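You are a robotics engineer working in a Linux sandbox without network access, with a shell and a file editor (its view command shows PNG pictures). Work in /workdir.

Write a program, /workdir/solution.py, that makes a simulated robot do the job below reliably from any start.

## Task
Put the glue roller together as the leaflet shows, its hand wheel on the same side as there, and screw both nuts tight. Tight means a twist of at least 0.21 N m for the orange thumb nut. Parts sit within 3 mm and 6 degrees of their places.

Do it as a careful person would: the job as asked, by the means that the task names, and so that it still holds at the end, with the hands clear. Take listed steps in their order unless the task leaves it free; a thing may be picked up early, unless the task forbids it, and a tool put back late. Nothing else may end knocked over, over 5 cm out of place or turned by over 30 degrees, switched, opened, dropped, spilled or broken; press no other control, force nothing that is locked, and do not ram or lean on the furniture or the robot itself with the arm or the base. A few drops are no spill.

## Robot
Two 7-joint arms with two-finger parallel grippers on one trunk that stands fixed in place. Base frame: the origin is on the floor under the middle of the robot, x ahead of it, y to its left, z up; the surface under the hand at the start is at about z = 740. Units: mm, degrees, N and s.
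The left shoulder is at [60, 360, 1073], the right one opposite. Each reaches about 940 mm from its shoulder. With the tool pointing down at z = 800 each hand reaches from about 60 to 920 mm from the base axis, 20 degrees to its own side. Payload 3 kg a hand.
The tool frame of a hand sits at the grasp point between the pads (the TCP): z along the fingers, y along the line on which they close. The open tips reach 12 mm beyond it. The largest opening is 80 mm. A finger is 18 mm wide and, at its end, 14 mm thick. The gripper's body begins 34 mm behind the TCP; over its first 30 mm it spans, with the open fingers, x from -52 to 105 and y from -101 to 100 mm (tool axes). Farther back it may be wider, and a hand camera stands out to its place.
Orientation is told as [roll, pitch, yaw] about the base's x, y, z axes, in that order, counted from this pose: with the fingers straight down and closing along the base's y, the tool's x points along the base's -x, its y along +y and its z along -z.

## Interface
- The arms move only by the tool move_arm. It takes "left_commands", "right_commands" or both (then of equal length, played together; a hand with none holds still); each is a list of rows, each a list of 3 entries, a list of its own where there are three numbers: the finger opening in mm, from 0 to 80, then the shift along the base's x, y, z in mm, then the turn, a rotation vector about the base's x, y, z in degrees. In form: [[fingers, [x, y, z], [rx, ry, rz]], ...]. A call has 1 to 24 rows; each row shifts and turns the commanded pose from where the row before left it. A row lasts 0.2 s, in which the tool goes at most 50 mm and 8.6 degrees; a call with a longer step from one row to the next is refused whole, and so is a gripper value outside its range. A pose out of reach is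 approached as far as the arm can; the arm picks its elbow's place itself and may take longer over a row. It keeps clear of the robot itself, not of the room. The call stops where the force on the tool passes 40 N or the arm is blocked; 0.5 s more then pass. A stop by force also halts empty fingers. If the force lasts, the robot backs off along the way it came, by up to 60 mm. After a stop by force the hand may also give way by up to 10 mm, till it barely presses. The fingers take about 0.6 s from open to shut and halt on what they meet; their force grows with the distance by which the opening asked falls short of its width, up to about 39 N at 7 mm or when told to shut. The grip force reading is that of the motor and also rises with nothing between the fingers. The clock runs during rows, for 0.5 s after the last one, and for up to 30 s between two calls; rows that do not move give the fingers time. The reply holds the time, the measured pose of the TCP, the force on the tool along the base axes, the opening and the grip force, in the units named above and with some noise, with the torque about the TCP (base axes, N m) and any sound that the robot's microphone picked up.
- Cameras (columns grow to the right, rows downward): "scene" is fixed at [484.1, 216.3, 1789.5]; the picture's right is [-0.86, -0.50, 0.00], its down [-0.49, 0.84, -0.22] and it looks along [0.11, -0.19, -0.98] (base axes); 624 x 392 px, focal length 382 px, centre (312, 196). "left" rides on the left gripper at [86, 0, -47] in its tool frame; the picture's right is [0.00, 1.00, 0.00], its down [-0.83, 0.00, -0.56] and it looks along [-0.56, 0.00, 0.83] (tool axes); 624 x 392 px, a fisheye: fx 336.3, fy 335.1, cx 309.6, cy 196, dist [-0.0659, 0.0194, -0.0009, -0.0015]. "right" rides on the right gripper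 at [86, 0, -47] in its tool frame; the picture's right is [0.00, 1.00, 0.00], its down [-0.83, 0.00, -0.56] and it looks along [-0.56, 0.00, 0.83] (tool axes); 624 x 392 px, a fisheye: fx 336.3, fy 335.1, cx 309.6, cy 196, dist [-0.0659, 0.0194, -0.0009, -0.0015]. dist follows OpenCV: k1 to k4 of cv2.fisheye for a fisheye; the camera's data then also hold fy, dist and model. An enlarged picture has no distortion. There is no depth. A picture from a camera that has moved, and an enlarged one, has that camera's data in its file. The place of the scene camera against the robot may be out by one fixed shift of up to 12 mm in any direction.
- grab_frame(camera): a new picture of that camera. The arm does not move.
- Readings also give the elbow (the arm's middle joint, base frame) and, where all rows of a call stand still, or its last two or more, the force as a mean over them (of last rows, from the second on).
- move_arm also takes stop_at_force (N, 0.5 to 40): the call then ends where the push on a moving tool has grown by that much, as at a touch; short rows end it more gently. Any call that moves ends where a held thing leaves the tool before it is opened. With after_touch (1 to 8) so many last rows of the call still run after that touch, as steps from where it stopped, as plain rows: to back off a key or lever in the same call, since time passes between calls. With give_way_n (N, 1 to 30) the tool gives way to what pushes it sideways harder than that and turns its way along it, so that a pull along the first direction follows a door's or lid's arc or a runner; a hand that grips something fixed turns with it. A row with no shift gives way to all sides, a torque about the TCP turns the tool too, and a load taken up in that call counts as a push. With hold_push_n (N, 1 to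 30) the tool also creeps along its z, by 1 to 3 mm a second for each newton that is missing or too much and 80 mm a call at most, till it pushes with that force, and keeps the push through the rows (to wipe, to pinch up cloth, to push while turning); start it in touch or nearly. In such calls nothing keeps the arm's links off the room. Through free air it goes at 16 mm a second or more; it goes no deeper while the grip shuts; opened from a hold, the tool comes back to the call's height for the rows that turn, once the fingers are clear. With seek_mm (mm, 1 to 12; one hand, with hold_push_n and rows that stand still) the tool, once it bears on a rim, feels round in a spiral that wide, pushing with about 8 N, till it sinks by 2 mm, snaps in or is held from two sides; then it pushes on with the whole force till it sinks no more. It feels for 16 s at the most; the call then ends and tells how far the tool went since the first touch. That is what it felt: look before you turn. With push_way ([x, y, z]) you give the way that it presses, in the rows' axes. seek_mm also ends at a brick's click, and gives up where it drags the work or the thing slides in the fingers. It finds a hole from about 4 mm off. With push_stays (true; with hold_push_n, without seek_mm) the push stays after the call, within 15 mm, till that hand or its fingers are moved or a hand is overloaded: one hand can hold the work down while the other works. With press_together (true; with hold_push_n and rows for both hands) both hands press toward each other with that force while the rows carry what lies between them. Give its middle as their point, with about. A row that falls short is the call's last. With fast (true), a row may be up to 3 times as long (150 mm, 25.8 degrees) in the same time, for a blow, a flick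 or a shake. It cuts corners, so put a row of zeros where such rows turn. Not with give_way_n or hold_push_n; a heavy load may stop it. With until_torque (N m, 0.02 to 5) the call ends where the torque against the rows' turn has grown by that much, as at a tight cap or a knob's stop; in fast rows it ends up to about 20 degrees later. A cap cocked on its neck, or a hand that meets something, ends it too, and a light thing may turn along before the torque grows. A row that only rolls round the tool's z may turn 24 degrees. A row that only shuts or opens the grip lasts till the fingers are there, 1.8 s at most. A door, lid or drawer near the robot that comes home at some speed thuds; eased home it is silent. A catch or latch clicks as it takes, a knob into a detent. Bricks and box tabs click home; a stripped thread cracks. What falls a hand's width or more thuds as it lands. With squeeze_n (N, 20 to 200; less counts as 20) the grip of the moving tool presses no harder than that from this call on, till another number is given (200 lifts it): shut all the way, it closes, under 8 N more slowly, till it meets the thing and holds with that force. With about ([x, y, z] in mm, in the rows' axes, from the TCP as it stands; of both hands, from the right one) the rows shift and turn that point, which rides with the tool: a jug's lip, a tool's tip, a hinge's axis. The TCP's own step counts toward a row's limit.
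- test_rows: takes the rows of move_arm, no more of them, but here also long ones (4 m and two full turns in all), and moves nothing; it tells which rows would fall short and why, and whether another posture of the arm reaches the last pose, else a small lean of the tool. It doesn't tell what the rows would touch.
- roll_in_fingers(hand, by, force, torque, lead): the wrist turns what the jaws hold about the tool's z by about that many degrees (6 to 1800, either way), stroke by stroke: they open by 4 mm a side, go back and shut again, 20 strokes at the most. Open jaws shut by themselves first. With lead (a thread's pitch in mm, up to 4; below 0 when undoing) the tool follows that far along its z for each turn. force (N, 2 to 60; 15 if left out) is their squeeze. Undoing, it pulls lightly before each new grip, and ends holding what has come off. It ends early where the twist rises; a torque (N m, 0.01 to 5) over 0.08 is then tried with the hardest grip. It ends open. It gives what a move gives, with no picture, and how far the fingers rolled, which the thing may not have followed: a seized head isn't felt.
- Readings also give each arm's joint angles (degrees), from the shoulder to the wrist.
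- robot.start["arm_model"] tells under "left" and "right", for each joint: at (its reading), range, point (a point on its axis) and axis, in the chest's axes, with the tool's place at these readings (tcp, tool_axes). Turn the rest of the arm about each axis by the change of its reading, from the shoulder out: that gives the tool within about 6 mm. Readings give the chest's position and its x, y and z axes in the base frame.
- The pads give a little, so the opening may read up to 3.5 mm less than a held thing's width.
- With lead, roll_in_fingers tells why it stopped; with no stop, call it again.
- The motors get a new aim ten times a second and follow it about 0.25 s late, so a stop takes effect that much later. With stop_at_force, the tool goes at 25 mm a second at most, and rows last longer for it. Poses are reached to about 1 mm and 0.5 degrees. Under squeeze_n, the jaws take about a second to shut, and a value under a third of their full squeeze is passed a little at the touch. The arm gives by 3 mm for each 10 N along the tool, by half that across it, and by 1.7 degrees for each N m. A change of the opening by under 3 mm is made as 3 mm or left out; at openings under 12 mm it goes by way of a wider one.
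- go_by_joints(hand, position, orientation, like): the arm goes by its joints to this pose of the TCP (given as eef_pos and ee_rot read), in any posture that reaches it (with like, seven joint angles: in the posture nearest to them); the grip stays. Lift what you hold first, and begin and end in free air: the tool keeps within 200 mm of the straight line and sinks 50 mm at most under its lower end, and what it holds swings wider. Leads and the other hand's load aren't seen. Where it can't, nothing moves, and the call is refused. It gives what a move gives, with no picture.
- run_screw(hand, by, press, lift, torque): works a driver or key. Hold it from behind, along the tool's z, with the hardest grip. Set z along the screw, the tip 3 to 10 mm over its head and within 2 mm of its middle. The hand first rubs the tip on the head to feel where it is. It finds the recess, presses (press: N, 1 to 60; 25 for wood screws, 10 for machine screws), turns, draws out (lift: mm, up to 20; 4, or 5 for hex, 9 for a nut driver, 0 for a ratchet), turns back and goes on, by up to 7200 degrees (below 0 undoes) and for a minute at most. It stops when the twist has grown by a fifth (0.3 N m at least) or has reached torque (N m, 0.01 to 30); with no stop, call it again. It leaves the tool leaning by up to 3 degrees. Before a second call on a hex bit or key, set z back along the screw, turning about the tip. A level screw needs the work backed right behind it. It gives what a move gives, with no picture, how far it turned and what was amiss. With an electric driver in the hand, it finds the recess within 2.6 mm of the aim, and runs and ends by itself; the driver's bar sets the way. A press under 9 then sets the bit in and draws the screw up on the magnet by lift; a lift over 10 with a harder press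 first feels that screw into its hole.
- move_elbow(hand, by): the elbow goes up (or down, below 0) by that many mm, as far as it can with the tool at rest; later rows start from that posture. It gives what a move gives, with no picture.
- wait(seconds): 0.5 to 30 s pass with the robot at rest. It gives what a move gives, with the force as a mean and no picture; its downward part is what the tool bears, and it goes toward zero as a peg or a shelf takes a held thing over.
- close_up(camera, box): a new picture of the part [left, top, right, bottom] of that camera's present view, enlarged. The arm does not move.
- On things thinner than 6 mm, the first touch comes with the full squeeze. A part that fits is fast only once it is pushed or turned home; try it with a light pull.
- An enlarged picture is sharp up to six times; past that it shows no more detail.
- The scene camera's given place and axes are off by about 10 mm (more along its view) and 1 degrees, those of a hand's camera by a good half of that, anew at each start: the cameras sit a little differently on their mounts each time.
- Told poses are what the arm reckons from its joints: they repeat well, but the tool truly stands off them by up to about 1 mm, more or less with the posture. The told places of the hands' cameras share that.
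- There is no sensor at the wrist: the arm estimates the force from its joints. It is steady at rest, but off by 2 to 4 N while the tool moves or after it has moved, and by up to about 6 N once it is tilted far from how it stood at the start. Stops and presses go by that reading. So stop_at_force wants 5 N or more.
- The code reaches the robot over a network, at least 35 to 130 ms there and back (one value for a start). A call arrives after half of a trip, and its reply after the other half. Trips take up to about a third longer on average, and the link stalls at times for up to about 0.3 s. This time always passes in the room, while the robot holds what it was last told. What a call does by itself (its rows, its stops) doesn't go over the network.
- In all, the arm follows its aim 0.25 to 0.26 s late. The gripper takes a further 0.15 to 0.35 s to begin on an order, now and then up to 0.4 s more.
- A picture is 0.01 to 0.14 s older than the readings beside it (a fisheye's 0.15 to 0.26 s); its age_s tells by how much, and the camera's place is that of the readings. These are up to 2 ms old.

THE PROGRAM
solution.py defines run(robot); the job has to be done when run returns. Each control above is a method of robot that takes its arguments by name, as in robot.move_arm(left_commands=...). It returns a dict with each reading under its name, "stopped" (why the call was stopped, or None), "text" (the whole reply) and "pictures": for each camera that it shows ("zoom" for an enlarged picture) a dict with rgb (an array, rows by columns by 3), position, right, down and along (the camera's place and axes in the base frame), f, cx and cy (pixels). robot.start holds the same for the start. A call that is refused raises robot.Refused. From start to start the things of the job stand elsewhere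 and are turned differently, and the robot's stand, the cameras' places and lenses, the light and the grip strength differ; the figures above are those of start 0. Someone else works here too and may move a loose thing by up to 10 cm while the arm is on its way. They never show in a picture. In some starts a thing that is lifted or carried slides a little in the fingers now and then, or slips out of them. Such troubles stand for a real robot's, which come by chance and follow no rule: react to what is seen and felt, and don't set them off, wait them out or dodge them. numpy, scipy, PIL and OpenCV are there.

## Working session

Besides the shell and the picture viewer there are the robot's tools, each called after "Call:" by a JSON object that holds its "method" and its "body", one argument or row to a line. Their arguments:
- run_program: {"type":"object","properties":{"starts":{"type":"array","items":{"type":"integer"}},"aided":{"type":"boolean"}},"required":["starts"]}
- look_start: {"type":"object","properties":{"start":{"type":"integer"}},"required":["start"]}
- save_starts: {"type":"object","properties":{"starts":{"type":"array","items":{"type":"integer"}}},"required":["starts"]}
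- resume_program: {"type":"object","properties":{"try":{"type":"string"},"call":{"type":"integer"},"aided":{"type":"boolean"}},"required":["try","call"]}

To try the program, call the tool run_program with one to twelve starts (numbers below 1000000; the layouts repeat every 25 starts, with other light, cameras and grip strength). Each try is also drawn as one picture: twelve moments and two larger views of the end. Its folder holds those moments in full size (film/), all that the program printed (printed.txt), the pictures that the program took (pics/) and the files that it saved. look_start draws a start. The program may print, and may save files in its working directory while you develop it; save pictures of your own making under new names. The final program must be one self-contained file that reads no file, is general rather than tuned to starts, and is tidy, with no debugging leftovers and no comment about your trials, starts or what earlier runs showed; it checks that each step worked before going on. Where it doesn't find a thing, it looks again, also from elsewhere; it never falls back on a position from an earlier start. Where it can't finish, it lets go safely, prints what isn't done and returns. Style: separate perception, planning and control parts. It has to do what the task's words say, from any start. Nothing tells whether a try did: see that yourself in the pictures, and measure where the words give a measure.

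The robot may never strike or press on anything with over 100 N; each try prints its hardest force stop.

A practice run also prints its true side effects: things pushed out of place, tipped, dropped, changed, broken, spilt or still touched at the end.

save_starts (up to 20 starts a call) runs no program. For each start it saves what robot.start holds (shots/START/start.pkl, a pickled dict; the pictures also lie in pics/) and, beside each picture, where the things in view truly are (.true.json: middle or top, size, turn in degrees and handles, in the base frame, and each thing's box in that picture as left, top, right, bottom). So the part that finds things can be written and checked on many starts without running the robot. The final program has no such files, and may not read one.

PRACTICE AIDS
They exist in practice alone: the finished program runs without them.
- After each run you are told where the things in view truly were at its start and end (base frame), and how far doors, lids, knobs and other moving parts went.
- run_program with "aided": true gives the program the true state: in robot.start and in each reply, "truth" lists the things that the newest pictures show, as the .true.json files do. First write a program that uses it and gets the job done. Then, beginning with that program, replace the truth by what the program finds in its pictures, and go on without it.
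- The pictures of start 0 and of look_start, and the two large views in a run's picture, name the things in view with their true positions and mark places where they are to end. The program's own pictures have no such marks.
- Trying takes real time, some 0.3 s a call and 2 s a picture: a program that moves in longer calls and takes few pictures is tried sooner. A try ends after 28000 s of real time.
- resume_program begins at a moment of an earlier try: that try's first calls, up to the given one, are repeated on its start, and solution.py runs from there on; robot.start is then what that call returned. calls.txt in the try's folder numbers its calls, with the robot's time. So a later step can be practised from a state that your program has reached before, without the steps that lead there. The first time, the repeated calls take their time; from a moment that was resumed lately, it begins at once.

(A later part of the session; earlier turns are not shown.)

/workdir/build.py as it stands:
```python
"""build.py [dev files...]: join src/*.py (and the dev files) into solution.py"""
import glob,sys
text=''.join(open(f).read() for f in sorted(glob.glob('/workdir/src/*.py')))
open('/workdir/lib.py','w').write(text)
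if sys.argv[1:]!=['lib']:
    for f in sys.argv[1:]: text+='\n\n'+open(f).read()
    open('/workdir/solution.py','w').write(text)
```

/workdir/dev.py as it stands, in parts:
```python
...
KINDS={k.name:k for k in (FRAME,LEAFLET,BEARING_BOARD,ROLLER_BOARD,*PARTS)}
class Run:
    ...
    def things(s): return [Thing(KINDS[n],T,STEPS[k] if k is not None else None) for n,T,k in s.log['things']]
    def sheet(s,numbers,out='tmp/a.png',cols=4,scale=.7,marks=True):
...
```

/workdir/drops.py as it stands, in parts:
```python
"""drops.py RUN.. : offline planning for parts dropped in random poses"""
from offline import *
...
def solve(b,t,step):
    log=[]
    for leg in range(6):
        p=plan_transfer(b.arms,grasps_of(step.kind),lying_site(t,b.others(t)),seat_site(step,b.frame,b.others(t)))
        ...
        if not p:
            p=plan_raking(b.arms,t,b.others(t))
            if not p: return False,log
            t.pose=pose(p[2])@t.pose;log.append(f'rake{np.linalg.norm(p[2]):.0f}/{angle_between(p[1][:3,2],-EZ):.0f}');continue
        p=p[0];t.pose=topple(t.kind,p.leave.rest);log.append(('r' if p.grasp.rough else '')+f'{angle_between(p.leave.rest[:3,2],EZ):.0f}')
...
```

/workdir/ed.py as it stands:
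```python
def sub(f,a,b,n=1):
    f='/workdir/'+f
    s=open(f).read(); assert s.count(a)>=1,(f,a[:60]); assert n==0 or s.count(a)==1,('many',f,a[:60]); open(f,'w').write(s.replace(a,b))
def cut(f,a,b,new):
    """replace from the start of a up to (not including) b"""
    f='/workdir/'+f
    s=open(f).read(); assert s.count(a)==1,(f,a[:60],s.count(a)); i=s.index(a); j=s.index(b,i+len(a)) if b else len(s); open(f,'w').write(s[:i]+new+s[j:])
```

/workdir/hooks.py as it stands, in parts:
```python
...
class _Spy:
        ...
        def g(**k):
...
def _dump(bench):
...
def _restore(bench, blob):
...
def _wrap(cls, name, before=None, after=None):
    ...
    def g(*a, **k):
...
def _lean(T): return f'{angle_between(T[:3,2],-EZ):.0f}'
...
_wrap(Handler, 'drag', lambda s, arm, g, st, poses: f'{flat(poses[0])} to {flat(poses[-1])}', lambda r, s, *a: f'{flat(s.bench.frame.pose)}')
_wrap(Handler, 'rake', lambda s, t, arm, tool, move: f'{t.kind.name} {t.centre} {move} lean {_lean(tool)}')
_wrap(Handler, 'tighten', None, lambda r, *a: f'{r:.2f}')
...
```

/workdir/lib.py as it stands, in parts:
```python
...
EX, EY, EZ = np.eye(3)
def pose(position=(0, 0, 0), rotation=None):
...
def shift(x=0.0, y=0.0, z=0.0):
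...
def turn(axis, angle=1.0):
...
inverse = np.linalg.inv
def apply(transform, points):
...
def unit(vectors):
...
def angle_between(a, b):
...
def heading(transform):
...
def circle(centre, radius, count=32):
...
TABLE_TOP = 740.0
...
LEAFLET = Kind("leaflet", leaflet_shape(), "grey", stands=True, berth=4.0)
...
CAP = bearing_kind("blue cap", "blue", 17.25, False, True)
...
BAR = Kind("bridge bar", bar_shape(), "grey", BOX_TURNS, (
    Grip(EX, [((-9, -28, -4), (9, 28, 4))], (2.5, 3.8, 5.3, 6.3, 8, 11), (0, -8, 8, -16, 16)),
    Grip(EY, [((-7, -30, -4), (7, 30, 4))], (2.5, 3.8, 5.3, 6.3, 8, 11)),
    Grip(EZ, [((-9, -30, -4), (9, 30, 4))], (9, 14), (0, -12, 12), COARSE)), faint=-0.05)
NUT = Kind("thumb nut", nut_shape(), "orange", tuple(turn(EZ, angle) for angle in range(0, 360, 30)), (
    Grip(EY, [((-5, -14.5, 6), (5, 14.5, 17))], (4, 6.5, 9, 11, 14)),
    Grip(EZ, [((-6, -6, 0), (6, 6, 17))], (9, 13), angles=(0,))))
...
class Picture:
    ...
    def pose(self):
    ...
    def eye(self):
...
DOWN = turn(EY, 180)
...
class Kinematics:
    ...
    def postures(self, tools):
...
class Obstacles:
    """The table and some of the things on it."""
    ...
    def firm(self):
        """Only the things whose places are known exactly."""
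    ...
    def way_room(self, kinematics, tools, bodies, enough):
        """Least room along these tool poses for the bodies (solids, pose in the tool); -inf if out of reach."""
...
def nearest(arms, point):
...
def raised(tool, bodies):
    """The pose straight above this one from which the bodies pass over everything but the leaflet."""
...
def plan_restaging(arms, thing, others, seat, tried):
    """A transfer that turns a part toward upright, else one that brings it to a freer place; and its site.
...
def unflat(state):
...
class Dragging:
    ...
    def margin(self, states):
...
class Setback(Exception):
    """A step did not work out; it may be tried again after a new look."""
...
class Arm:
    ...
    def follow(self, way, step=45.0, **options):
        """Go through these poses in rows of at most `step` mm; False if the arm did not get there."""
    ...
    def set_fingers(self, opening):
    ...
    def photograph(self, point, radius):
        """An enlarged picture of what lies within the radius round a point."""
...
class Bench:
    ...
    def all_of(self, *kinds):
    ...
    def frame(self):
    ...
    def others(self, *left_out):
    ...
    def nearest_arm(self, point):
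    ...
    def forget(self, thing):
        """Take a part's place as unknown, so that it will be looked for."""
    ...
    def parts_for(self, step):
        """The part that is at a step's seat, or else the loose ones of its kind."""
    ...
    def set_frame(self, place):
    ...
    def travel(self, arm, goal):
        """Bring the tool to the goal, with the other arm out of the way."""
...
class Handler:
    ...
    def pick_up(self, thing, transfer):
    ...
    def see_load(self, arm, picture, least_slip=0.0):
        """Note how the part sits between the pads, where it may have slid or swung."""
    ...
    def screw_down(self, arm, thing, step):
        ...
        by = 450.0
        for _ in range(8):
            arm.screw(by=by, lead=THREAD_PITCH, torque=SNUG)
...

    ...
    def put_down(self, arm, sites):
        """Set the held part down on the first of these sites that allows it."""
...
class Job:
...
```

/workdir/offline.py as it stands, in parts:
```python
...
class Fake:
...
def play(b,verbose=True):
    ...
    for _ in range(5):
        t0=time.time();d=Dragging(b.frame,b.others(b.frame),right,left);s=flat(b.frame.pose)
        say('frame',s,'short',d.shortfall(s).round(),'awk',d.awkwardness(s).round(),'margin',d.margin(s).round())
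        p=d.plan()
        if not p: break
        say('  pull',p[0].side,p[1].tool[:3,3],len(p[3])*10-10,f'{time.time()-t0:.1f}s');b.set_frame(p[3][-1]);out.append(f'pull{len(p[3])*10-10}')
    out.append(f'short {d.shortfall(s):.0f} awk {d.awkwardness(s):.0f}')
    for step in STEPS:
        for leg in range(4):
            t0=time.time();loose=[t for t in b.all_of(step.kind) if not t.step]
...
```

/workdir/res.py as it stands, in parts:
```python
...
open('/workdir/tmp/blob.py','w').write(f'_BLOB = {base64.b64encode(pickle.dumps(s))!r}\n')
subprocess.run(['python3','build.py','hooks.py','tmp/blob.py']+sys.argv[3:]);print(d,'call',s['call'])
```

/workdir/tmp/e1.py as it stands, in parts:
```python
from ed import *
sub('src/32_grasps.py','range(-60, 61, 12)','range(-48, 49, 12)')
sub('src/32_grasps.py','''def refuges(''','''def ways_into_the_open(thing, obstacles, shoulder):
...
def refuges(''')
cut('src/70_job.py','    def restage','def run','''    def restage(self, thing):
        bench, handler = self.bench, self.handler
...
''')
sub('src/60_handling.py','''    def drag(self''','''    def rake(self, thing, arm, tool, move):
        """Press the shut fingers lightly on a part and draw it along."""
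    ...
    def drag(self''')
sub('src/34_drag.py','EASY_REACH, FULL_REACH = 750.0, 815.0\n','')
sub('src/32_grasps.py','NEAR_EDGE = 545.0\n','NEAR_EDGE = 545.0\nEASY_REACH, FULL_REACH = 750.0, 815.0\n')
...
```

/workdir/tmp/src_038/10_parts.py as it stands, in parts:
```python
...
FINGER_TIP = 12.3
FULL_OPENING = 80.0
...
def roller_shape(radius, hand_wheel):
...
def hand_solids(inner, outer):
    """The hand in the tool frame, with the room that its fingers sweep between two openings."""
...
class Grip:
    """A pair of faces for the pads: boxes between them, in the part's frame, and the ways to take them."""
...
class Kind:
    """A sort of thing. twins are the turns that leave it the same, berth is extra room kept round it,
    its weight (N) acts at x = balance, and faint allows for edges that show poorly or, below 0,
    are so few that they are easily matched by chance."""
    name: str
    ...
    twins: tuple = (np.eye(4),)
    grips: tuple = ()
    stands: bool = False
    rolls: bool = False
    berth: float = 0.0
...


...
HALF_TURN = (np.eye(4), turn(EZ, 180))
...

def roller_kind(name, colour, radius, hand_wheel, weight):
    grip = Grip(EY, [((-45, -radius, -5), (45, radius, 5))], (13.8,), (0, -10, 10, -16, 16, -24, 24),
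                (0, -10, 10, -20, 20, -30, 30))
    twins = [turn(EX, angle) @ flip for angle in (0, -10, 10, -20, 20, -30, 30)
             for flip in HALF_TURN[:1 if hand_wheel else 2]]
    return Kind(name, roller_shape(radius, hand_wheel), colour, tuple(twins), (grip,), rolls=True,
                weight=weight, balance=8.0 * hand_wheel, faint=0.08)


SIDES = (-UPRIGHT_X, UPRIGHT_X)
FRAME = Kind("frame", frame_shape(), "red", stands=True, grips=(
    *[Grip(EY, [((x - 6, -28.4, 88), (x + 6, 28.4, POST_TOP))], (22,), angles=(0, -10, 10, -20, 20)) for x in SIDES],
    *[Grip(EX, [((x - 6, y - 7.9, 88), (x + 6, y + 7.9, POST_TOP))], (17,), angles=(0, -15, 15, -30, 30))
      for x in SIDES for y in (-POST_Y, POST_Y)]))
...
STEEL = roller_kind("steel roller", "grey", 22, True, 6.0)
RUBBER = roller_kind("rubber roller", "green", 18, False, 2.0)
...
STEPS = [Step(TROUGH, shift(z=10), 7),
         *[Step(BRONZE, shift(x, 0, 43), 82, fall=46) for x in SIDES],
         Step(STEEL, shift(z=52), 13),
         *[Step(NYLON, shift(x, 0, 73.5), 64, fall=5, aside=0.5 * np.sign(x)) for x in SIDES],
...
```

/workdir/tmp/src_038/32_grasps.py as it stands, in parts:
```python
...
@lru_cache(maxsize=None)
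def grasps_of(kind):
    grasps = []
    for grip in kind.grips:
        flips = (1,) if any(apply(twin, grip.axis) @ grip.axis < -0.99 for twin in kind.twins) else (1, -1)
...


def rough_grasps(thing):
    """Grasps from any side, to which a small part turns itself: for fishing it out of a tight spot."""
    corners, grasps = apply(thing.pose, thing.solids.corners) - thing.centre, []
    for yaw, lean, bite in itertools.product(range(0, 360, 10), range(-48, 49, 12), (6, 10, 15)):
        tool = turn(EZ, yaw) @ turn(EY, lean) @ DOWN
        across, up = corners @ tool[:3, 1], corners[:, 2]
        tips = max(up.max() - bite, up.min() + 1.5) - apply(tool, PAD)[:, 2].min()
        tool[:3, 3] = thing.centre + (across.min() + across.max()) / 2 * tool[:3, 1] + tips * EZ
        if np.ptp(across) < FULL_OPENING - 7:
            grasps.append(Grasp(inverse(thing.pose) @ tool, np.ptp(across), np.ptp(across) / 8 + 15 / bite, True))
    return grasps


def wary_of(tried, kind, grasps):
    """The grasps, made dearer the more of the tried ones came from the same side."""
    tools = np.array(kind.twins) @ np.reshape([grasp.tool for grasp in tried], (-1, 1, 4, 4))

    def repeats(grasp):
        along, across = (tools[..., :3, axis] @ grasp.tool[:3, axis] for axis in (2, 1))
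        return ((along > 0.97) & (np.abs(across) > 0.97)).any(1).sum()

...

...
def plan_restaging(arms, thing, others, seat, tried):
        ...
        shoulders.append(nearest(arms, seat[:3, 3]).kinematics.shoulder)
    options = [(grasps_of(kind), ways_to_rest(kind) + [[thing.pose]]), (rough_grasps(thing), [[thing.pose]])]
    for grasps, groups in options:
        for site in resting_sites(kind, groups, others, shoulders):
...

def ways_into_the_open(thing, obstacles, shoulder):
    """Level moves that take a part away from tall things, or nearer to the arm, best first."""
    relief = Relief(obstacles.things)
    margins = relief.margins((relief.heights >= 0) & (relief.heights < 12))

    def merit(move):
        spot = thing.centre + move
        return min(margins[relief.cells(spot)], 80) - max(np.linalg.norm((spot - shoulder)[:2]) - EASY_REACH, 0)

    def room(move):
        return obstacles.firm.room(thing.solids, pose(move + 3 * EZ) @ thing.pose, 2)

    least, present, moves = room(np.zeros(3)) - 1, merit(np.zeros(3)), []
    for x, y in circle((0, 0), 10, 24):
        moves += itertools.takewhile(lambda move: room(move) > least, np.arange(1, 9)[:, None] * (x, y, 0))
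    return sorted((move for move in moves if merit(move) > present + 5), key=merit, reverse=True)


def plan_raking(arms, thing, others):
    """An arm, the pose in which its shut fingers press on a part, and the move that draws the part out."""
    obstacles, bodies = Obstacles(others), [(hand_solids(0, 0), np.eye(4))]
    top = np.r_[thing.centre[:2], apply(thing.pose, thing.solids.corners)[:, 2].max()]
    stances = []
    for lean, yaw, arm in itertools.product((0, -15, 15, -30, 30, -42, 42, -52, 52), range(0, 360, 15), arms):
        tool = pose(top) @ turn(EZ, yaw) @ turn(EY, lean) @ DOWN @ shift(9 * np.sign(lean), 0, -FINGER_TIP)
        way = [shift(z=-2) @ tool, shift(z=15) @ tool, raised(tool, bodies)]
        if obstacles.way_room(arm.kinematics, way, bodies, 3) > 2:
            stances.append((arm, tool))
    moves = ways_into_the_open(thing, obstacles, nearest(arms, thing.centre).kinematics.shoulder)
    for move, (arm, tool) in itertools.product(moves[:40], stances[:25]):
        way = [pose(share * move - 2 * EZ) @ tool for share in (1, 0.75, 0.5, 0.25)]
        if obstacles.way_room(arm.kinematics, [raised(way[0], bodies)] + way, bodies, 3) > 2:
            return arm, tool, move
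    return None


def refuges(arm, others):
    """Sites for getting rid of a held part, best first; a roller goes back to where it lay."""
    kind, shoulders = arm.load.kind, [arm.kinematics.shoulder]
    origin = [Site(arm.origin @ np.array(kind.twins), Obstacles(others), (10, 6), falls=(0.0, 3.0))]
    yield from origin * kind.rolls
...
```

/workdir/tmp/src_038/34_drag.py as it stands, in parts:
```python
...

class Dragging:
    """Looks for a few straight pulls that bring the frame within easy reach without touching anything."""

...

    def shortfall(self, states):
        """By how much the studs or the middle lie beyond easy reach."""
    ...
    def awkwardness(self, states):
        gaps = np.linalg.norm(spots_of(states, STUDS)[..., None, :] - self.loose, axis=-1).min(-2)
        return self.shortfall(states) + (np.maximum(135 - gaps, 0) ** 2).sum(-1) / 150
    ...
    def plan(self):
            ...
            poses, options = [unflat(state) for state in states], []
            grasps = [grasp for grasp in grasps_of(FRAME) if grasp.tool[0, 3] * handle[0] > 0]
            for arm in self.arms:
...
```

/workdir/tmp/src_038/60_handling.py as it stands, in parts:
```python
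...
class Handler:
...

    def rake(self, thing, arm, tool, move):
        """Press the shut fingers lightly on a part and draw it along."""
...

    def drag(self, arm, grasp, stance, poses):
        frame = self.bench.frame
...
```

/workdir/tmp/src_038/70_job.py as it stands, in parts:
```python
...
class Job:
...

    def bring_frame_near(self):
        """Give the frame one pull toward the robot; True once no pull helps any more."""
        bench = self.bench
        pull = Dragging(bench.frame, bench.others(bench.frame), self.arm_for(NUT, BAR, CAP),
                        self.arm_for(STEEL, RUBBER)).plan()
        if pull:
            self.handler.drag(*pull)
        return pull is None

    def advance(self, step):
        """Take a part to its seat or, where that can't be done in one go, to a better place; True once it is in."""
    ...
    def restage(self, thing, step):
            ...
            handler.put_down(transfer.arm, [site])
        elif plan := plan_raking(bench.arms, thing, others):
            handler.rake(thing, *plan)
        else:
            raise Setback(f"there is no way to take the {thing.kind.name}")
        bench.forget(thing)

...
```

```bash
cd /workdir && cat > tmp/e.py <<'E'
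from ed import *
sub('src/10_parts.py','''    """A sort of thing. twins are the turns that leave it the same, berth is extra room kept round it,
    its weight (N) acts at x = balance, and faint allows for edges that show poorly or, below 0,
    are so few that they are easily matched by chance."""''','''    """A sort of thing. twins are the turns that leave it the same, grips serve to lift it and handles to
    slide it, berth is extra room kept round it, its weight (N) acts at x = balance, and faint allows for
    edges that show poorly or, below 0, are so few that they are easily matched by chance."""''')
sub('src/10_parts.py','''    grips: tuple = ()
    stands''','''    grips: tuple = ()
    handles: tuple = ()
    stands''')
cut('src/10_parts.py','def roller_kind','SIDES =','''def roller_kind(name, colour, radius, hand_wheel, weight):
    barrel, slants = [((-45, -radius, -5), (45, radius, 5))], (0, -18, 18, -36, 36)
    grip = Grip(EY, barrel, (13.8,), (0, -10, 10, -16, 16, -24, 24), (0, -10, 10, -20, 20, -30, 30))
    handles = [Grip(EY, barrel, (10,), (0, -18, 18, -34, 34), slants),
               *[Grip(EY, [((x - 12, -5, -2), (x + 12, 5, 2))], (9,), (0, -5, 5), slants) for x in (-76, 76)],
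               *[Grip(EX, [((100, -15, 11), (112, 15, 25))], (11,), angles=(0,))] * hand_wheel]
    twins = [turn(EX, angle) @ flip for angle in (0, -10, 10, -20, 20, -30, 30)
             for flip in HALF_TURN[:1 if hand_wheel else 2]]
    return Kind(name, roller_shape(radius, hand_wheel), colour, tuple(twins), (grip,), tuple(handles), rolls=True,
                weight=weight, balance=8.0 * hand_wheel, faint=0.08)


''')
sub('src/10_parts.py','"red", stands=True, grips=(','"red", stands=True, handles=(')
sub('src/32_grasps.py','''def grasps_of(kind):
    grasps = []
    for grip in kind.grips:''','''def grasps_of(kind, sliding=False):
    grasps = []
    for grip in kind.handles if sliding else kind.grips:''')
sub('src/34_drag.py','grasps_of(FRAME)','grasps_of(FRAME, sliding=True)')
cut('src/32_grasps.py','def rough_grasps','def wary_of','''def rough_grasps(thing):
    """Grasps from any side, to which a small part turns itself: for fishing it out of a tight spot.
    They stop short of its middle only where it is as wide there."""
    cloud, grasps = apply(thing.pose, thing.solids.cloud) - thing.centre, []
    for yaw, lean, bite in itertools.product(range(0, 360, 10), range(-48, 49, 12), (6, 10, 15)):
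        tool = turn(EZ, yaw) @ turn(EY, lean) @ DOWN
        across, up = cloud @ tool[:3, 1], cloud[:, 2]
        tips, width = max(up.max() - bite, up.min() + 1.5) - apply(tool, PAD)[:, 2].min(), np.ptp(across)
        for short in (0, 8, 16, 24)[:1 + 3 * (abs(lean) > 20)]:
            tool[:3, 3] = (across.min() + width / 2) * tool[:3, 1] + tips * EZ - short * unit(tool[:3, 2] * (1, 1, 0))
            x, y, z = apply(inverse(tool), cloud).T
            pinched = y[(np.abs(x) < 8) & (z < FINGER_TIP - 3)]
            if width < FULL_OPENING - 7 and (not short or len(pinched) and np.ptp(pinched) > width - 2):
                grasps.append(Grasp(inverse(thing.pose) @ pose(thing.centre) @ tool, width,
                                    width / 8 + 15 / bite + short / 6, True))
    return grasps


''')
sub('src/32_grasps.py','''    options = [(grasps_of(kind), ways_to_rest(kind) + [[thing.pose]]), (rough_grasps(thing), [[thing.pose]])]
''','''    options = [(grasps_of(kind), ways_to_rest(kind) + [[thing.pose]])]
    if not kind.rolls:
        options.append((rough_grasps(thing), [[thing.pose]]))
''')
cut('src/32_grasps.py','def ways_into_the_open','def refuges','''def ways_into_the_open(thing, obstacles, shoulder):
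    """Level moves that take a part away from tall things, or nearer to the arm, best first."""
    relief = Relief(obstacles.things)
    margins = relief.margins((relief.heights >= 0) & (relief.heights < 12))

    def merit(move):
        spot = thing.centre + move
        return min(margins[relief.cells(spot)], 80) - max(np.linalg.norm((spot - shoulder)[:2]) - EASY_REACH, 0)

    def rooms(move):
        return np.array([some.room(thing.solids, pose(move + 3 * EZ) @ thing.pose, 2)
                         for some in (obstacles, obstacles.firm)])

    least, present, moves = rooms(np.zeros(3)) - 1, merit(np.zeros(3)), []
    for x, y in circle((0, 0), 10, 24):
        moves += itertools.takewhile(lambda move: all(rooms(move) > least), np.arange(1, 9)[:, None] * (x, y, 0))
    return sorted((move for move in moves if merit(move) > present + 5), key=merit, reverse=True)


def holds_for_towing(arms, thing, site, tried):
    """Arms, grasps and stances for taking a roller by some piece of it that is free, best first."""
    grasps = wary_of(tried, thing.kind, grasps_of(thing.kind, sliding=True))
    holds = [(arm, grasp, best_stance(arm, site, grasp, rough))
             for arm in arms for grasp, rough in zip(grasps, rough_costs(arm, site, grasps))]
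    return sorted((hold for hold in holds if hold[2]), key=lambda hold: hold[1].cost + hold[2].cost)


def holds_for_raking(arms, thing, site):
    """Arms and stances, with no grasp, in which the shut fingers press on a part's top."""
    top, bodies = apply(thing.pose, thing.solids.corners)[:, 2].max(), [(hand_solids(0, 0), np.eye(4))]
    for lean, yaw, arm in itertools.product((0, -15, 15, -26, 26, -36, 36, -52, 52), range(0, 360, 15), arms):
        tool = (shift(*thing.centre[:2], top - 2) @ turn(EZ, yaw) @ turn(EY, lean) @ DOWN
                @ shift(9 * np.sign(lean), 0, -FINGER_TIP))
        if site.obstacles.way_room(arm.kinematics, [tool, shift(z=17) @ tool, raised(tool, bodies)], bodies, 3) > 2:
            yield arm, None, Stance(0.0, tool, thing.pose, 0.0, 0.0)


def plan_sliding(arms, thing, others, tried):
    """For a part that can't be lifted where it lies: an arm, its grasp and stance, and a move that draws it out."""
    site = lying_site(thing, others)
    holds = holds_for_towing(arms, thing, site, tried) if thing.kind.rolls else holds_for_raking(arms, thing, site)
    moves = ways_into_the_open(thing, site.obstacles, nearest(arms, thing.centre).kinematics.shoulder)
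    for move, (arm, grasp, stance) in itertools.product(moves[:60], itertools.islice(holds, 25)):
        bodies = [(hand_solids(round(stance.opening), round(stance.opening)), np.eye(4))]
        way = [pose(share * move) @ stance.tool for share in (0.25, 0.5, 0.75, 1)]
        way += [backed_off(way[-1], HOVER), raised(backed_off(way[-1], HOVER), bodies)]
        if site.obstacles.way_room(arm.kinematics, way, bodies, 3) > site.least_room:
            return arm, grasp, stance, move
    return None


''')
cut('src/60_handling.py','    def rake(','    def drag(','''    def slide(self, thing, arm, grasp, stance, move):
        """Draw a part along, in a grasp or, without one, under the shut fingers."""
        if grasp:
            self.take(thing, arm, grasp, stance)
            arm.load = None
        else:
            arm.set_fingers(0)
            self.bench.travel(arm, shift(z=17) @ stance.tool)
            self.lower(arm, 15.0, 5.0)
        arm.follow([pose(move) @ arm.aim], 4, stop_at_force=20)
        thing.pose = pose(move) @ thing.pose
        self.let_go(arm, stance.opening)

''')
sub('src/70_job.py','''        elif plan := plan_raking(bench.arms, thing, others):
            handler.rake(thing, *plan)
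''','''        elif plan := plan_sliding(bench.arms, thing, others, self.tried):
            arm, grasp, stance, move = plan
            self.tried += [grasp] if grasp else []
            handler.slide(thing, arm, grasp, stance, move)
''')
sub('hooks.py','''_wrap(Handler, 'rake', lambda s, t, arm, tool, move: f'{t.kind.name} {t.centre} {move} lean {_lean(tool)}')''','''_wrap(Handler, 'slide', lambda s, t, arm, g, st, move: f'{t.kind.name} {t.centre} {move} lean {_lean(st.tool)} {"tow" if g else "rake"}')''')
sub('drops.py','''p=plan_raking(b.arms,t,b.others(t))''','''p=plan_sliding(b.arms,t,b.others(t),[])''')
sub('drops.py','''t.pose=pose(p[2])@t.pose;log.append(f'rake{np.linalg.norm(p[2]):.0f}/{angle_between(p[1][:3,2],-EZ):.0f}');continue''','''t.pose=pose(p[3])@t.pose;log.append(f'{"tow%.0f:"%p[1].tool[0,3] if p[1] else "rake"}{np.linalg.norm(p[3]):.0f}/{angle_between(p[2].tool[:3,2],-EZ):.0f}');continue''')
E
./py tmp/e.py; grep -n "rake" summ.py; python3 build.py lib; cat > tmp/s.py <<'E'
from drops import *
print(len(grasps_of(STEEL,True)),len(grasps_of(RUBBER,True)),sorted({round(g.tool[0,3]) for g in grasps_of(STEEL,True)}))
r=Run('038_start216')
b=Bench(Fake(r.start));b.things=r.things();t=b.things[-1];t0=time.time()
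print(len(rough_grasps(t)),time.time()-t0)
print(solve(b,t,STEPS[5]),time.time()-t0)
r=Run('038_start212')
b=Bench(Fake(r.start));b.things=r.things();t=Thing(STEEL,[e for e in r.events if e.get('kind')=='steel roller' and 94 in e['pictures']][0]['pose']);b.things.append(t);t0=time.time()
print(solve(b,t,STEPS[3]),time.time()-t0,t.centre)
E
./py tmp/s.py
```

```text
25:        if t.startswith('rake'): out.append('rake')
56 33 [-86, -83, -81, -80, -79, -78, -76, -74, -46, -38, -34, -33, -27, -21, -18, -17, -5, -2, 0, 2, 5, 17, 18, 21, 33, 34, 38, 46, 74, 76, 78, 81, 106]
1096 0.14859390258789062
(False, []) 4.212068557739258
(True, ['tow106:80/10', '0']) 0.9596250057220459 [611.63 349.4  773.  ]
```

```bash
cd /workdir && cat > tmp/s.py <<'E'
from drops import *
r=Run('038_start216')
b=Bench(Fake(r.start));b.things=r.things();t=b.things[-1];arm=b.arms[0]
G=rough_grasps(t);site=lying_site(t,b.others(t));R=rough_costs(arm,site,G)
ok=[(g,c) for g,c in zip(G,R) if np.isfinite(c).any()]
print(len(ok))
for g,c in ok[:40]:
    k=np.argmin(c);tool=site.poses[k]@g.tool;h=hand_solids(round(g.width),round(g.width+7));bodies=[(h,np.eye(4))]
    way=[tool,backed_off(tool,12),backed_off(tool,HOVER),raised(backed_off(tool,HOVER),bodies)]
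    print(k,tool[:3,3],round(angle_between(tool[:3,2],-EZ)),round(g.width),[round(Obstacles([o]).room(h,tool,9),1) for o in b.all_of(FRAME,LEAFLET)],arm.kinematics.postures(way).cost,best_stance(arm,site,g,c) is not None)
E
./py tmp/s.py
```

```text
6
2 [865.58  33.97 763.5 ] 36 46 [np.float64(2.7), np.float64(2.7)] [2.68 2.5  2.12 0.93] False
0 [865.58  33.97 763.5 ] 36 46 [np.float64(8.3), np.float64(8.3)] [2.71 2.53 2.15 1.02] False
0 [865.58  33.97 758.5 ] 36 46 [np.float64(3.3), np.float64(3.3)] [2.79 2.61 2.21 1.02] False
0 [865.58  33.97 763.5 ] 36 46 [np.float64(2.7), np.float64(2.7)] [2.68 2.5  2.12 0.93] False
2 [865.58  33.97 763.5 ] 36 46 [np.float64(8.3), np.float64(8.3)] [2.71 2.53 2.15 1.02] False
2 [865.58  33.97 758.5 ] 36 46 [np.float64(3.3), np.float64(3.3)] [2.79 2.61 2.21 1.02] False
```

```bash
cd /workdir && cat >> tmp/s.py <<'E'
    print('    x',tool[:3,0],[[round(Obstacles([o]).way_room(arm.kinematics,[w],bodies,9),1) for w in way] for o in b.all_of(FRAME,LEAFLET)], Obstacles([]).way_room(arm.kinematics,way,bodies,9),site.obstacles.way_room(arm.kinematics,way,bodies,9),arm.kinematics.postures(way).twist)
E
./py tmp/s.py | sed 's/np.float64//g'
```

```text
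6
2 [865.58  33.97 763.5 ] 36 46 [(2.7), (2.7)] [2.68 2.5  2.12 0.93] False
    x [-0.76  0.28 -0.59] [[-34.7, -23.6, -2.8, 9.0], [(2.7), 9.0, 9.0, 9.0]] 2.7451435861697746 -34.69976806640625 [174.35 174.32 174.38 175.25]
0 [865.58  33.97 763.5 ] 36 46 [(8.3), (8.3)] [2.71 2.53 2.15 1.02] False
    x [ 0.76 -0.28  0.59] [[-34.7, -23.6, -2.8, 9.0], [(8.3), 9.0, 9.0, 9.0]] 8.25889377835449 -34.69976806640625 [354.35 354.32 354.38 355.2 ]
0 [865.58  33.97 758.5 ] 36 46 [(3.3), (3.3)] [2.79 2.61 2.21 1.02] False
    x [ 0.76 -0.28  0.59] [[-34.7, -28.6, -7.0, 9.0], [(3.3), 9.0, 9.0, 9.0]] 3.2588937783544907 -34.6592903137207 [354.37 354.33 354.36 355.2 ]
0 [865.58  33.97 763.5 ] 36 46 [(2.7), (2.7)] [2.68 2.5  2.12 0.93] False
    x [-0.76  0.28 -0.59] [[-34.7, -23.6, -2.8, 9.0], [(2.7), 9.0, 9.0, 9.0]] 2.7451435861738673 -34.69976806640625 [174.35 174.32 174.38 175.25]
2 [865.58  33.97 763.5 ] 36 46 [(8.3), (8.3)] [2.71 2.53 2.15 1.02] False
    x [ 0.76 -0.28  0.59] [[-34.7, -23.6, -2.8, 9.0], [(8.3), 9.0, 9.0, 9.0]] 8.258893778353922 -34.69976806640625 [354.35 354.32 354.38 355.2 ]
2 [865.58  33.97 758.5 ] 36 46 [(3.3), (3.3)] [2.79 2.61 2.21 1.02] False
    x [ 0.76 -0.28  0.59] [[-34.7, -28.6, -7.0, 9.0], [(3.3), 9.0, 9.0, 9.0]] 3.2588937783539222 -34.6592903137207 [354.37 354.33 354.36 355.2 ]
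```

```bash
cd /workdir && cat > tmp/e.py <<'E'
from ed import *
cut('src/34_drag.py','    """Looks for a few straight','    def shortfall','''    """Looks for a few straight pulls that bring the frame within easy reach without touching anything,
    away from the loose parts and from the spots of a lane that an arm needs."""

    def __init__(self, frame, others, fine_arm, heavy_arm, lane):
        self.frame, self.arms = frame, (fine_arm, heavy_arm)
        self.others = [thing for thing in others if not thing.step]
        self.all_others = others
        self.relief = Relief(self.others)
        self.margins = self.relief.margins(self.relief.heights == 0)
        self.shunned = np.reshape([*(thing.centre for thing in self.others if thing.kind.grips), *lane], (-1, 3))[:, :2]

''')
sub('src/34_drag.py','- self.loose,','- self.shunned,')
sub('src/34_drag.py','''class Dragging:''','''def lane_to(point, shoulder):
    """Spots under the forearm of an arm that is stretched out to the point."""
    back = unit((shoulder - point) * (1, 1, 0))
    return [point + along * back + aside * np.cross(back, EZ) for along in (100, 200, 300) for aside in (-30, 30)]


class Dragging:''')
cut('src/70_job.py','    def bring_frame_near','    def advance','''    def bring_frame_near(self, lane=()):
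        """Give the frame one pull toward the robot, clear of the lane; True once no pull helps any more."""
        bench = self.bench
        pull = Dragging(bench.frame, bench.others(bench.frame), self.arm_for(NUT, BAR, CAP),
                        self.arm_for(STEEL, RUBBER), lane).plan()
        if pull:
            self.handler.drag(*pull)
        return pull is None

''')
sub('src/70_job.py','''        else:
            raise Setback(f"there is no way to take''','''        elif self.bring_frame_near(lane_to(thing.centre, bench.nearest_arm(thing.centre).kinematics.shoulder)):
            raise Setback(f"there is no way to take''')
sub('offline.py','right,left);','right,left,());')
sub('drops.py','''            if not p: return False,log
''','''            if not p:
                p=Dragging(b.frame,b.others(b.frame),b.arms[1],b.arms[0],lane_to(t.centre,b.nearest_arm(t.centre).kinematics.shoulder)).plan()
                if not p: return False,log
                log.append(f'drag{flat(p[3][-1]).round()}');b.set_frame(p[3][-1]);continue
''')
sub('drops.py','range(6)','range(8)')
E
./py tmp/e.py;python3 build.py lib; cat > tmp/s.py <<'E'
from drops import *
r=Run('038_start216')
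b=Bench(Fake(r.start));b.things=r.things();t=b.things[-1];t0=time.time()
print(solve(b,t,STEPS[5]),time.time()-t0)
E
./py tmp/s.py
```

```text
(False, ['drag[721. -27. -71.]', 'drag[777. -18. -51.]', 'drag[694.   2. -30.]', 'drag[682. -51.  -9.]', 'drag[663. -52.  -6.]']) 33.12696099281311
```

```bash
cd /workdir && cat > tmp/s.py <<'E'
from drops import *
r=Run('038_start216')
b=Bench(Fake(r.start));b.things=r.things();t=b.things[-1];arm=b.arms[0]
G=rough_grasps(t)
lane=lane_to(t.centre,arm.kinematics.shoulder);print(np.array(lane))
for st in ([663,-52,-6],[640,-40,-60],[620,-40,-88],[600,-50,-88],[640,-60,-30]):
  b.set_frame(unflat(np.array(st,float)))
  site=lying_site(t,b.others(t));R=rough_costs(arm,site,G)
  ok=[(g,c) for g,c in zip(G,R) if np.isfinite(c).any()]
  print(st,[best_stance(arm,site,g,c) is not None for g,c in ok],plan_restaging(b.arms,t,b.others(t),b.frame.pose@STEPS[5].seat,[]) is not None, Dragging(b.frame,b.others(b.frame),b.arms[1],b.arms[0],lane).margin(np.array(st,float)))
E
./py tmp/s.py
```

```text
[[776.65  38.14 749.6 ]
 [799.13  93.77 749.6 ]
 [683.93  75.6  749.6 ]
 [706.41 131.23 749.6 ]
 [591.22 113.06 749.6 ]
 [613.69 168.69 749.6 ]]
[663, -52, -6] [False, False, False, False, False, False] False 9.993799
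[640, -40, -60] [False, False, False, False, False, False] False 0.0
[620, -40, -88] [False, False, False, False, False, False] False 0.0
[600, -50, -88] [False, False, False, False, False, False] False 0.0
[640, -60, -30] [True, True, True, True, True, True] True 0.0
```

```bash
cd /workdir && cp tmp/src_038/34_drag.py src/34_drag.py && cat > tmp/e.py <<'E'
from ed import *
sub('src/34_drag.py','grasps_of(FRAME)','grasps_of(FRAME, sliding=True)')
cut('src/70_job.py','    def bring_frame_near','    def advance','''    def bring_frame_near(self):
        """Give the frame one pull toward the robot; True once no pull helps any more."""
        bench = self.bench
        pull = Dragging(bench.frame, bench.others(bench.frame), self.arm_for(NUT, BAR, CAP),
                        self.arm_for(STEEL, RUBBER)).plan()
        if pull:
            self.handler.drag(*pull)
        return pull is None

''')
sub('src/70_job.py','''        elif self.bring_frame_near(lane_to(thing.centre, bench.nearest_arm(thing.centre).kinematics.shoulder)):
''','''        else:
''')
sub('offline.py','right,left,());','right,left);')
cut('drops.py','''            if not p:
                p=Dragging''','            t.pose=pose(p[3])','''            if not p: return False,log
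''')
E
./py tmp/e.py;python3 build.py lib; cat > rolls.py <<'E'
"""rolls.py SEED N: rollers lying anywhere round the left board"""
from drops import *
rng=np.random.default_rng(int(sys.argv[1]));import collections;C=collections.Counter()
for run in ('038_start212','038_start216','038_start209','038_start220'):
    r=Run(run)
    for k in (3,6):
        if f'step{k-1}' not in r.log['states']: continue
        step=STEPS[k];kind=step.kind;st=r.log['states'][f'step{k-1}'];out=[]
        for rep in range(int(sys.argv[2])):
            b=Bench(Fake(r.start));b.things=[Thing(KINDS[n],T,STEPS[j] if j is not None else None) for n,T,j in st['things']]
            t=b.all_of(kind)[0];a=t.centre;O=Obstacles(b.others(t));h0=heading(t.pose)
            for _ in range(3000):
                s=rng.random()**2;xy=(a*s+(1-s)*b.frame.centre if rng.random()<.4 else a)[:2]+rng.normal(0,85,2)
                if xy[0]<540: continue
                R=turn(EZ,h0+rng.normal(0,40));best=None
                for tilt in np.arange(-9,9.1,1):
                    T=shift(*xy,TABLE_TOP+45)@R@turn(EY,tilt)
                    for _ in range(4):
                        g=O.firm.room(kind.shape.solids,T,30);T=shift(z=-g)@T
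                        if abs(g)<.1: break
                    if abs(g)<.3 and (best is None or T[2,3]<best[2,3]): best=T
                if best is not None and best[2,3]<TABLE_TOP+34 and O.room(kind.shape.solids,best,1)>-4 and O.firm.room(kind.shape.solids,shift(z=3)@best,2)>1.5: break
            t.pose=best;c=t.centre;ok,log=solve(b,t,step);C[kind.name,ok]+=1
            out.append(('ok' if ok else 'NO')+'('+','.join(log)+')'+('' if ok else f'@{c.round()} h{heading(best):.0f} d{np.linalg.norm((c-b.arms[0].kinematics.shoulder)[:2]):.0f}'))
        print(run,kind.name,' '.join(out),flush=True)
print(C)
E
(time ./py rolls.py 1 12 > tmp/r1.txt) 2>&1 | grep real & ./py rolls.py 2 12 > tmp/r2.txt; wait; cat tmp/r1.txt tmp/r2.txt
```

```text
real	0m42.126s
038_start212 steel roller ok(tow106:70/10) ok() ok() ok(0) ok() ok(tow106:40/11) ok() ok() ok() ok() ok() ok()
038_start216 steel roller ok() ok() ok(0) ok() ok() ok() ok() ok() ok(0) ok(tow106:20/1) ok() ok(tow106:80/20,0)
038_start209 steel roller ok() NO()@[935. 247. 763.] h-91 d883 ok(0) ok(tow106:70/30) ok(0) ok() ok() NO()@[913.  33. 763.] h-111 d914 ok(0) NO()@[882.  15. 763.] h-99 d891 ok() NO(tow106:50/21,tow38:10/23)@[888. 108. 768.] h-129 d866
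038_start209 rubber roller ok() ok() ok() ok() ok(tow38:80/21) ok() ok() ok() ok() ok() ok() ok()
038_start220 steel roller ok() ok() ok() ok(tow106:80/1) ok(0) ok() ok() ok(tow106:80/2) ok(tow-78:80/21,0) ok() NO()@[960. 241. 763.] h-105 d908 ok()
038_start220 rubber roller ok() ok() ok() ok() ok() ok() ok() ok() ok() ok(tow-76:80/10) ok() ok()
Counter({('steel roller', True): 43, ('rubber roller', True): 24, ('steel roller', False): 5})
038_start212 steel roller ok() ok(0) ok() ok() ok(tow106:80/30) ok(0) ok() ok() ok(tow106:60/30,0) ok() ok() ok(tow106:80/10,0)
038_start216 steel roller ok() ok() ok() ok() ok() ok() ok() ok() ok() ok() ok() ok(0)
038_start209 steel roller NO()@[908. 126. 763.] h-82 d880 NO(tow106:20/20,tow-76:10/20)@[885. 160. 767.] h-106 d849 NO(tow106:20/10)@[796. 177. 771.] h-98 d759 ok() NO()@[900.  18. 763.] h-86 d907 ok() NO()@[986. 406. 763.] h-98 d927 NO(tow106:20/30,tow76:30/30)@[901.  70. 764.] h-126 d890 ok() NO(tow106:70/1,tow106:10/1)@[839. -40. 763.] h-110 d876 ok() ok()
038_start209 rubber roller ok() ok() ok() ok() ok() ok() ok() ok() ok() ok() ok() ok()
038_start220 steel roller ok(0) ok() NO()@[906.  97. 763.] h-92 d886 ok() ok() ok(0) NO()@[755. 168. 771.] h-95 d721 ok() ok() ok(0) ok(0) ok()
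038_start220 rubber roller ok() ok() ok() ok() ok() ok() ok(tow-18:30/11,tow18:40/11) ok() ok() ok() ok() ok()
Counter({('steel roller', True): 39, ('rubber roller', True): 24, ('steel roller', False): 9})
```

```bash
cd /workdir && cat > top.py <<'E'
from dev import *
def top_view(things,mark=None,ghost=None,label='',k=.8):
    im=np.full((int(560*k),int(760*k),3),235,np.uint8)
    px=lambda P:np.stack([(480-P[:,1])*k,(1040-P[:,0])*k],-1).astype(np.int32)
    B=[(apply(t.pose,bd),t) for t in things for bd in t.solids.bodies]
    for P,t in sorted(B,key=lambda x:x[0][:,2].max()):
        h=P[:,2].max()-740;c=(0,0,220) if t is mark else (int(200-min(h,130)),)*3
        cv2.fillConvexPoly(im,cv2.convexHull(px(P)),c)
    if ghost is not None:
        for bd in mark.solids.bodies: cv2.polylines(im,[cv2.convexHull(px(apply(ghost,bd)))],True,(0,140,0),1)
    for s in (360,-360):
        for r in (792,868): cv2.circle(im,tuple(map(int,px(np.array([[60.,s]]))[0])),int(r*k),(200,120,0),1)
    cv2.putText(im,label,(4,14),0,.45,(0,0,0),1);return im
E
cat >> rolls.py <<'E'
pickle.dump(BAD,open(f'tmp/bad{sys.argv[1]}.pkl','wb'))
E
python3 - <<'E'
import sys;sys.path.insert(0,'/workdir')
from ed import *
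sub('rolls.py',"C=collections.Counter()","C=collections.Counter();BAD=[]")
sub('rolls.py',"C[kind.name,ok]+=1\n","C[kind.name,ok]+=1\n            if not ok: BAD.append((r.start,k,[(o.kind.name,o.pose,STEPS.index(o.step) if o.step else None) for o in b.others(t)],best,t.pose,log))\n")
E
./py rolls.py 1 12 > tmp/r1.txt & ./py rolls.py 2 12 > tmp/r2.txt; wait; cat > tmp/s.py <<'E'
from top import *
B=pickle.load(open('tmp/bad1.pkl','rb'))+pickle.load(open('tmp/bad2.pkl','rb'));ims=[]
for i,(s,k,T,a,z,log) in enumerate(B):
    things=[Thing(KINDS[n],P) for n,P,j in T];t=Thing(STEPS[k].kind,a)
    ims.append(top_view(things+[t],t,z,f'{i} {log}',.6))
sheet(ims,'tmp/a.png',4,1,['']*len(ims))
E
./py tmp/s.py
```

```text
(no output)
```

View /workdir/tmp/a.png

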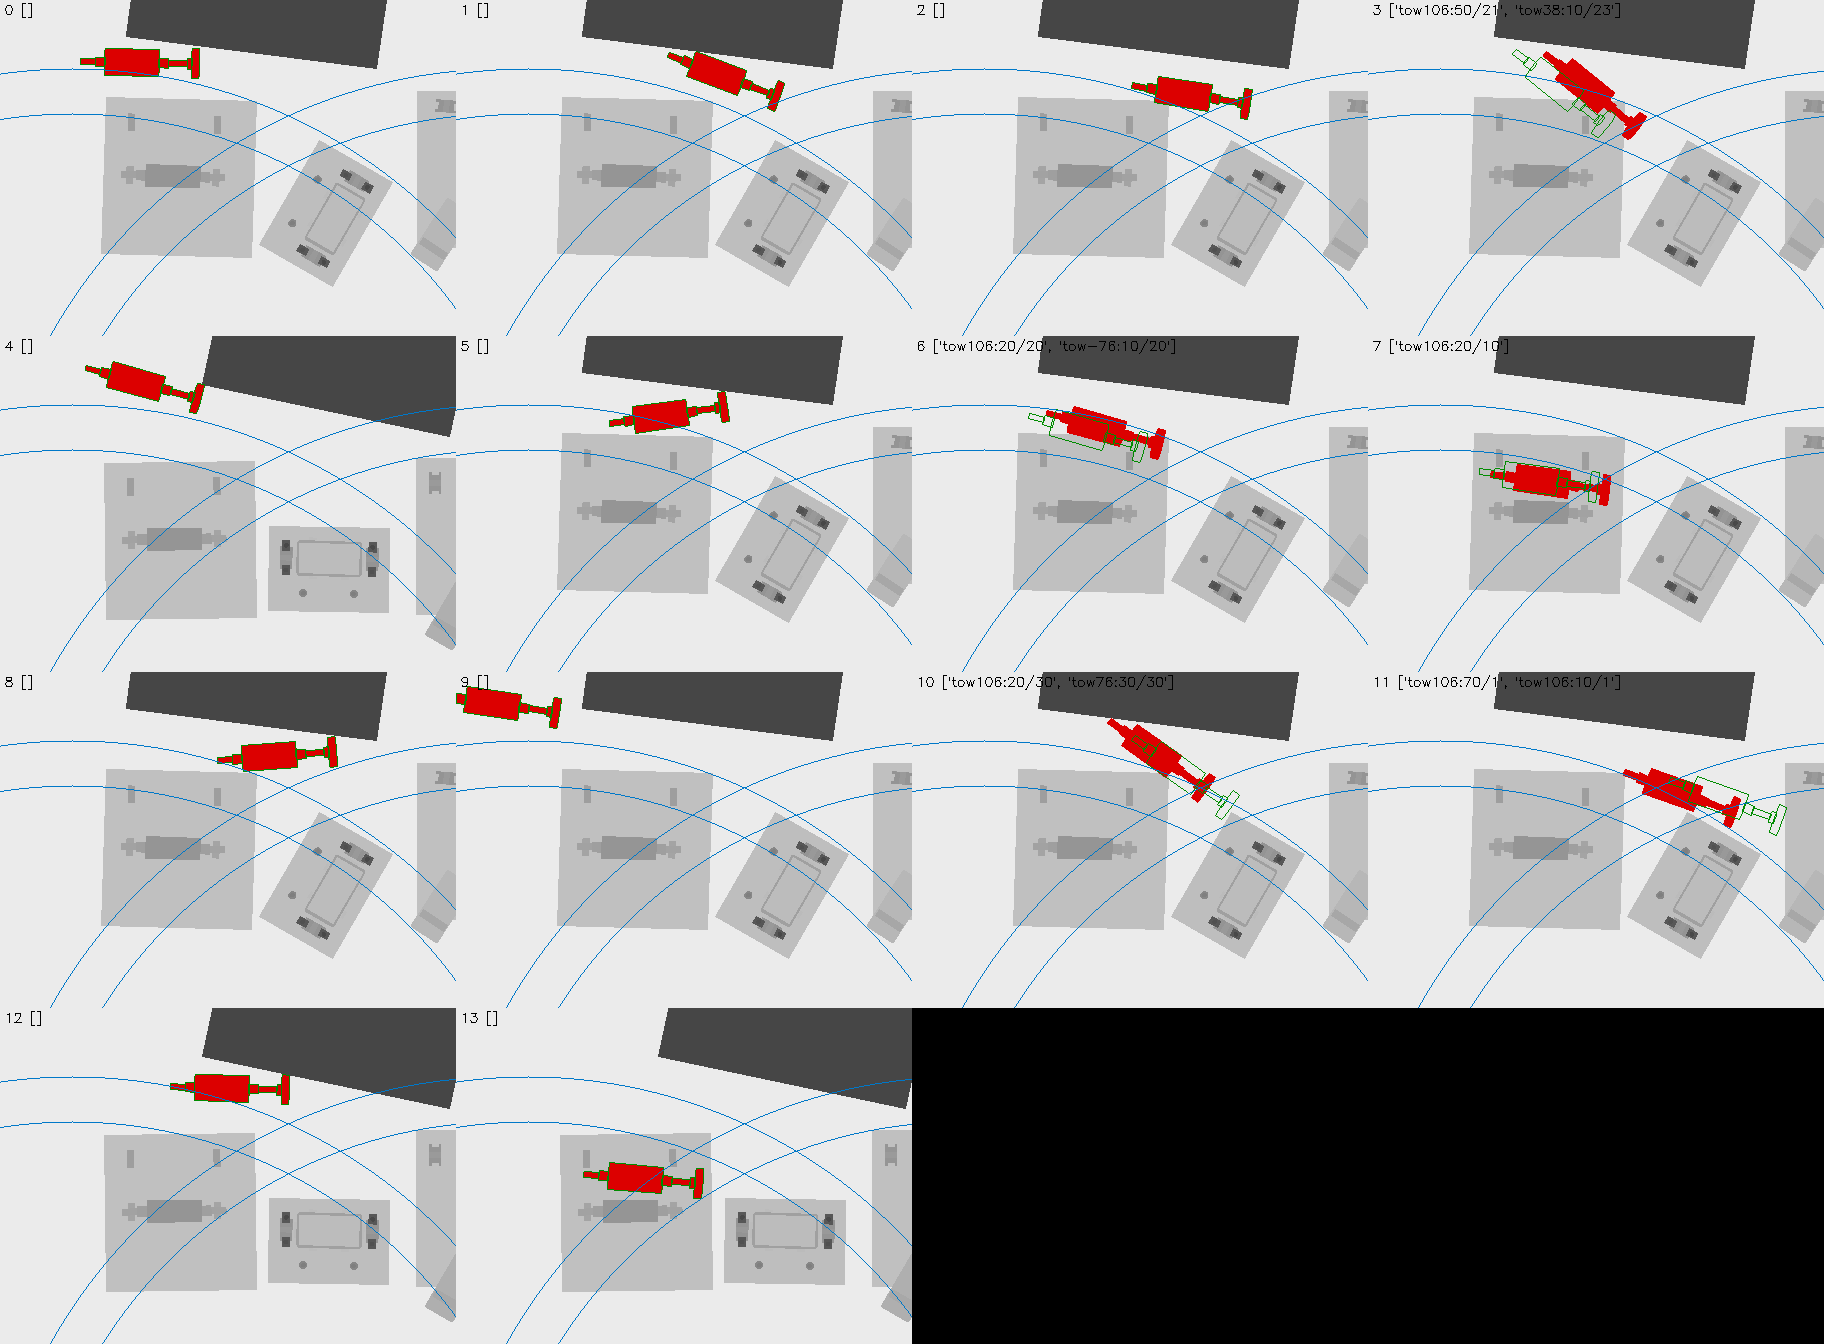

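```bash
cd /workdir && cat > tmp/ex_sh.py <<'E'
def run(robot):
    job = Job(_Spy(robot)); bench = job.bench; _restore(bench,_BLOB); h=job.handler
    t=bench.all_of(STEEL)[0]
    try:
      for box,off in ((((45,-8,-3),(61,8,3)),(-4,-6,4,6)),(((-45,-22,-5),(45,22,5)),(-36,))):
        STEEL.grips=(Grip(EY,[box],(9 if box[0][0]>0 else 10,),off,(0,-15,15,-30,30)),);grasps_of.cache_clear()
        _say([g.tool[:3,3] for g in grasps_of(STEEL)])
        tr,site=plan_restaging(bench.arms,t,bench.others(t),bench.frame.pose@STEPS[3].seat,[])
        h.pick_up(t,tr);arm=tr.arm
        for k in range(3):
            arm.follow([shift(0,0,10)@arm.aim,shift(-30,0,10)@arm.aim,arm.aim],35)
            h.see_load(arm, arm.photograph(apply(arm.tool, 15 * EZ), 130));_say(arm.force,arm.moment,arm.gap)
        h.put_down(arm,[site]);bench.forget(t);t=bench.parts_for(STEPS[3])[0]
    except Exception: _tb.print_exc(file=_sys.stdout, limit=-3)
    _dump(bench)
E
./py res.py 038_start216 step2 tmp/ex_sh.py
```

```text
/workdir/runs/038_start216 call 400
```

Call:
{"method": "resume_program", "body": {
  "try": "038_start216",
  "call": 400
}}

```text
start 216: the program ran to its end; ended at 649 s after 0 calls; force stops 1, the hardest at 40 N; side effects: none; picture: runs/040_start216/film.png
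truly, at the start (base frame, mm): glue roller frame middle [774.0, -20.0, 804.0], turned -110.0 degrees; glue trough middle [567.0, 293.0, 762.0], turned 118.0 degrees; steel glue roller middle [798.0, 247.0, 778.0], turned -90.0 degrees; rubber pressure roller middle [710.0, 260.0, 772.0], turned -90.0 degrees; bronze bottom bearing middle [700.0, -228.0, 757.0], turned -87.0 degrees; tall nylon bearing middle [835.0, -187.0, 769.0], turned -129.0 degrees; blue cap bearing middle [796.0, -321.0, 757.0], turned -90.0 degrees; bridge bar middle [543.0, -312.0, 744.0], turned 60.0 degrees; bronze bottom bearing middle [854.0, -318.0, 753.0], turned 144.0 degrees; tall nylon bearing middle [829.0, -255.0, 769.0], turned -24.0 degrees; blue cap bearing middle [624.0, -342.0, 757.0], turned -147.0 degrees; bridge bar middle [713.0, -383.0, 752.0], turned -90.0 degrees; feed table middle [570.0, -194.0, 759.0], turned -41.0 degrees; orange thumb nut middle [643.0, -413.0, 756.0], turned 118.0 degrees; orange thumb nut middle [862.0, -374.0, 748.0], turned 52.0 degrees; roller board middle [708.0, 250.0, 761.0], turned -90.0 degrees
truly, at the end (base frame, mm): glue roller frame middle [647.0, -3.0, 804.0], turned -88.0 degrees; glue trough middle [666.0, -3.0, 765.0], turned 91.0 degrees; steel glue roller middle [798.0, 247.0, 778.0], turned -90.0 degrees; rubber pressure roller middle [710.0, 260.0, 772.0], turned -90.0 degrees; bronze bottom bearing middle [663.0, 69.0, 783.0], turned -88.0 degrees; tall nylon bearing middle [835.0, -187.0, 769.0], turned -129.0 degrees; blue cap bearing middle [796.0, -321.0, 757.0], turned -90.0 degrees; bridge bar middle [543.0, -312.0, 744.0], turned 60.0 degrees; bronze bottom bearing middle [667.0, -74.0, 783.0], turned 92.0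 degrees; tall nylon bearing middle [829.0, -255.0, 769.0], turned -24.0 degrees; blue cap bearing middle [624.0, -342.0, 757.0], turned -147.0 degrees; bridge bar middle [713.0, -383.0, 752.0], turned -90.0 degrees; feed table middle [570.0, -194.0, 759.0], turned -41.0 degrees; orange thumb nut middle [643.0, -413.0, 756.0], turned 118.0 degrees; orange thumb nut middle [862.0, -374.0, 748.0], turned 52.0 degrees; bearing board middle [708.0, -290.0, 744.0], turned -90.0 degrees
```

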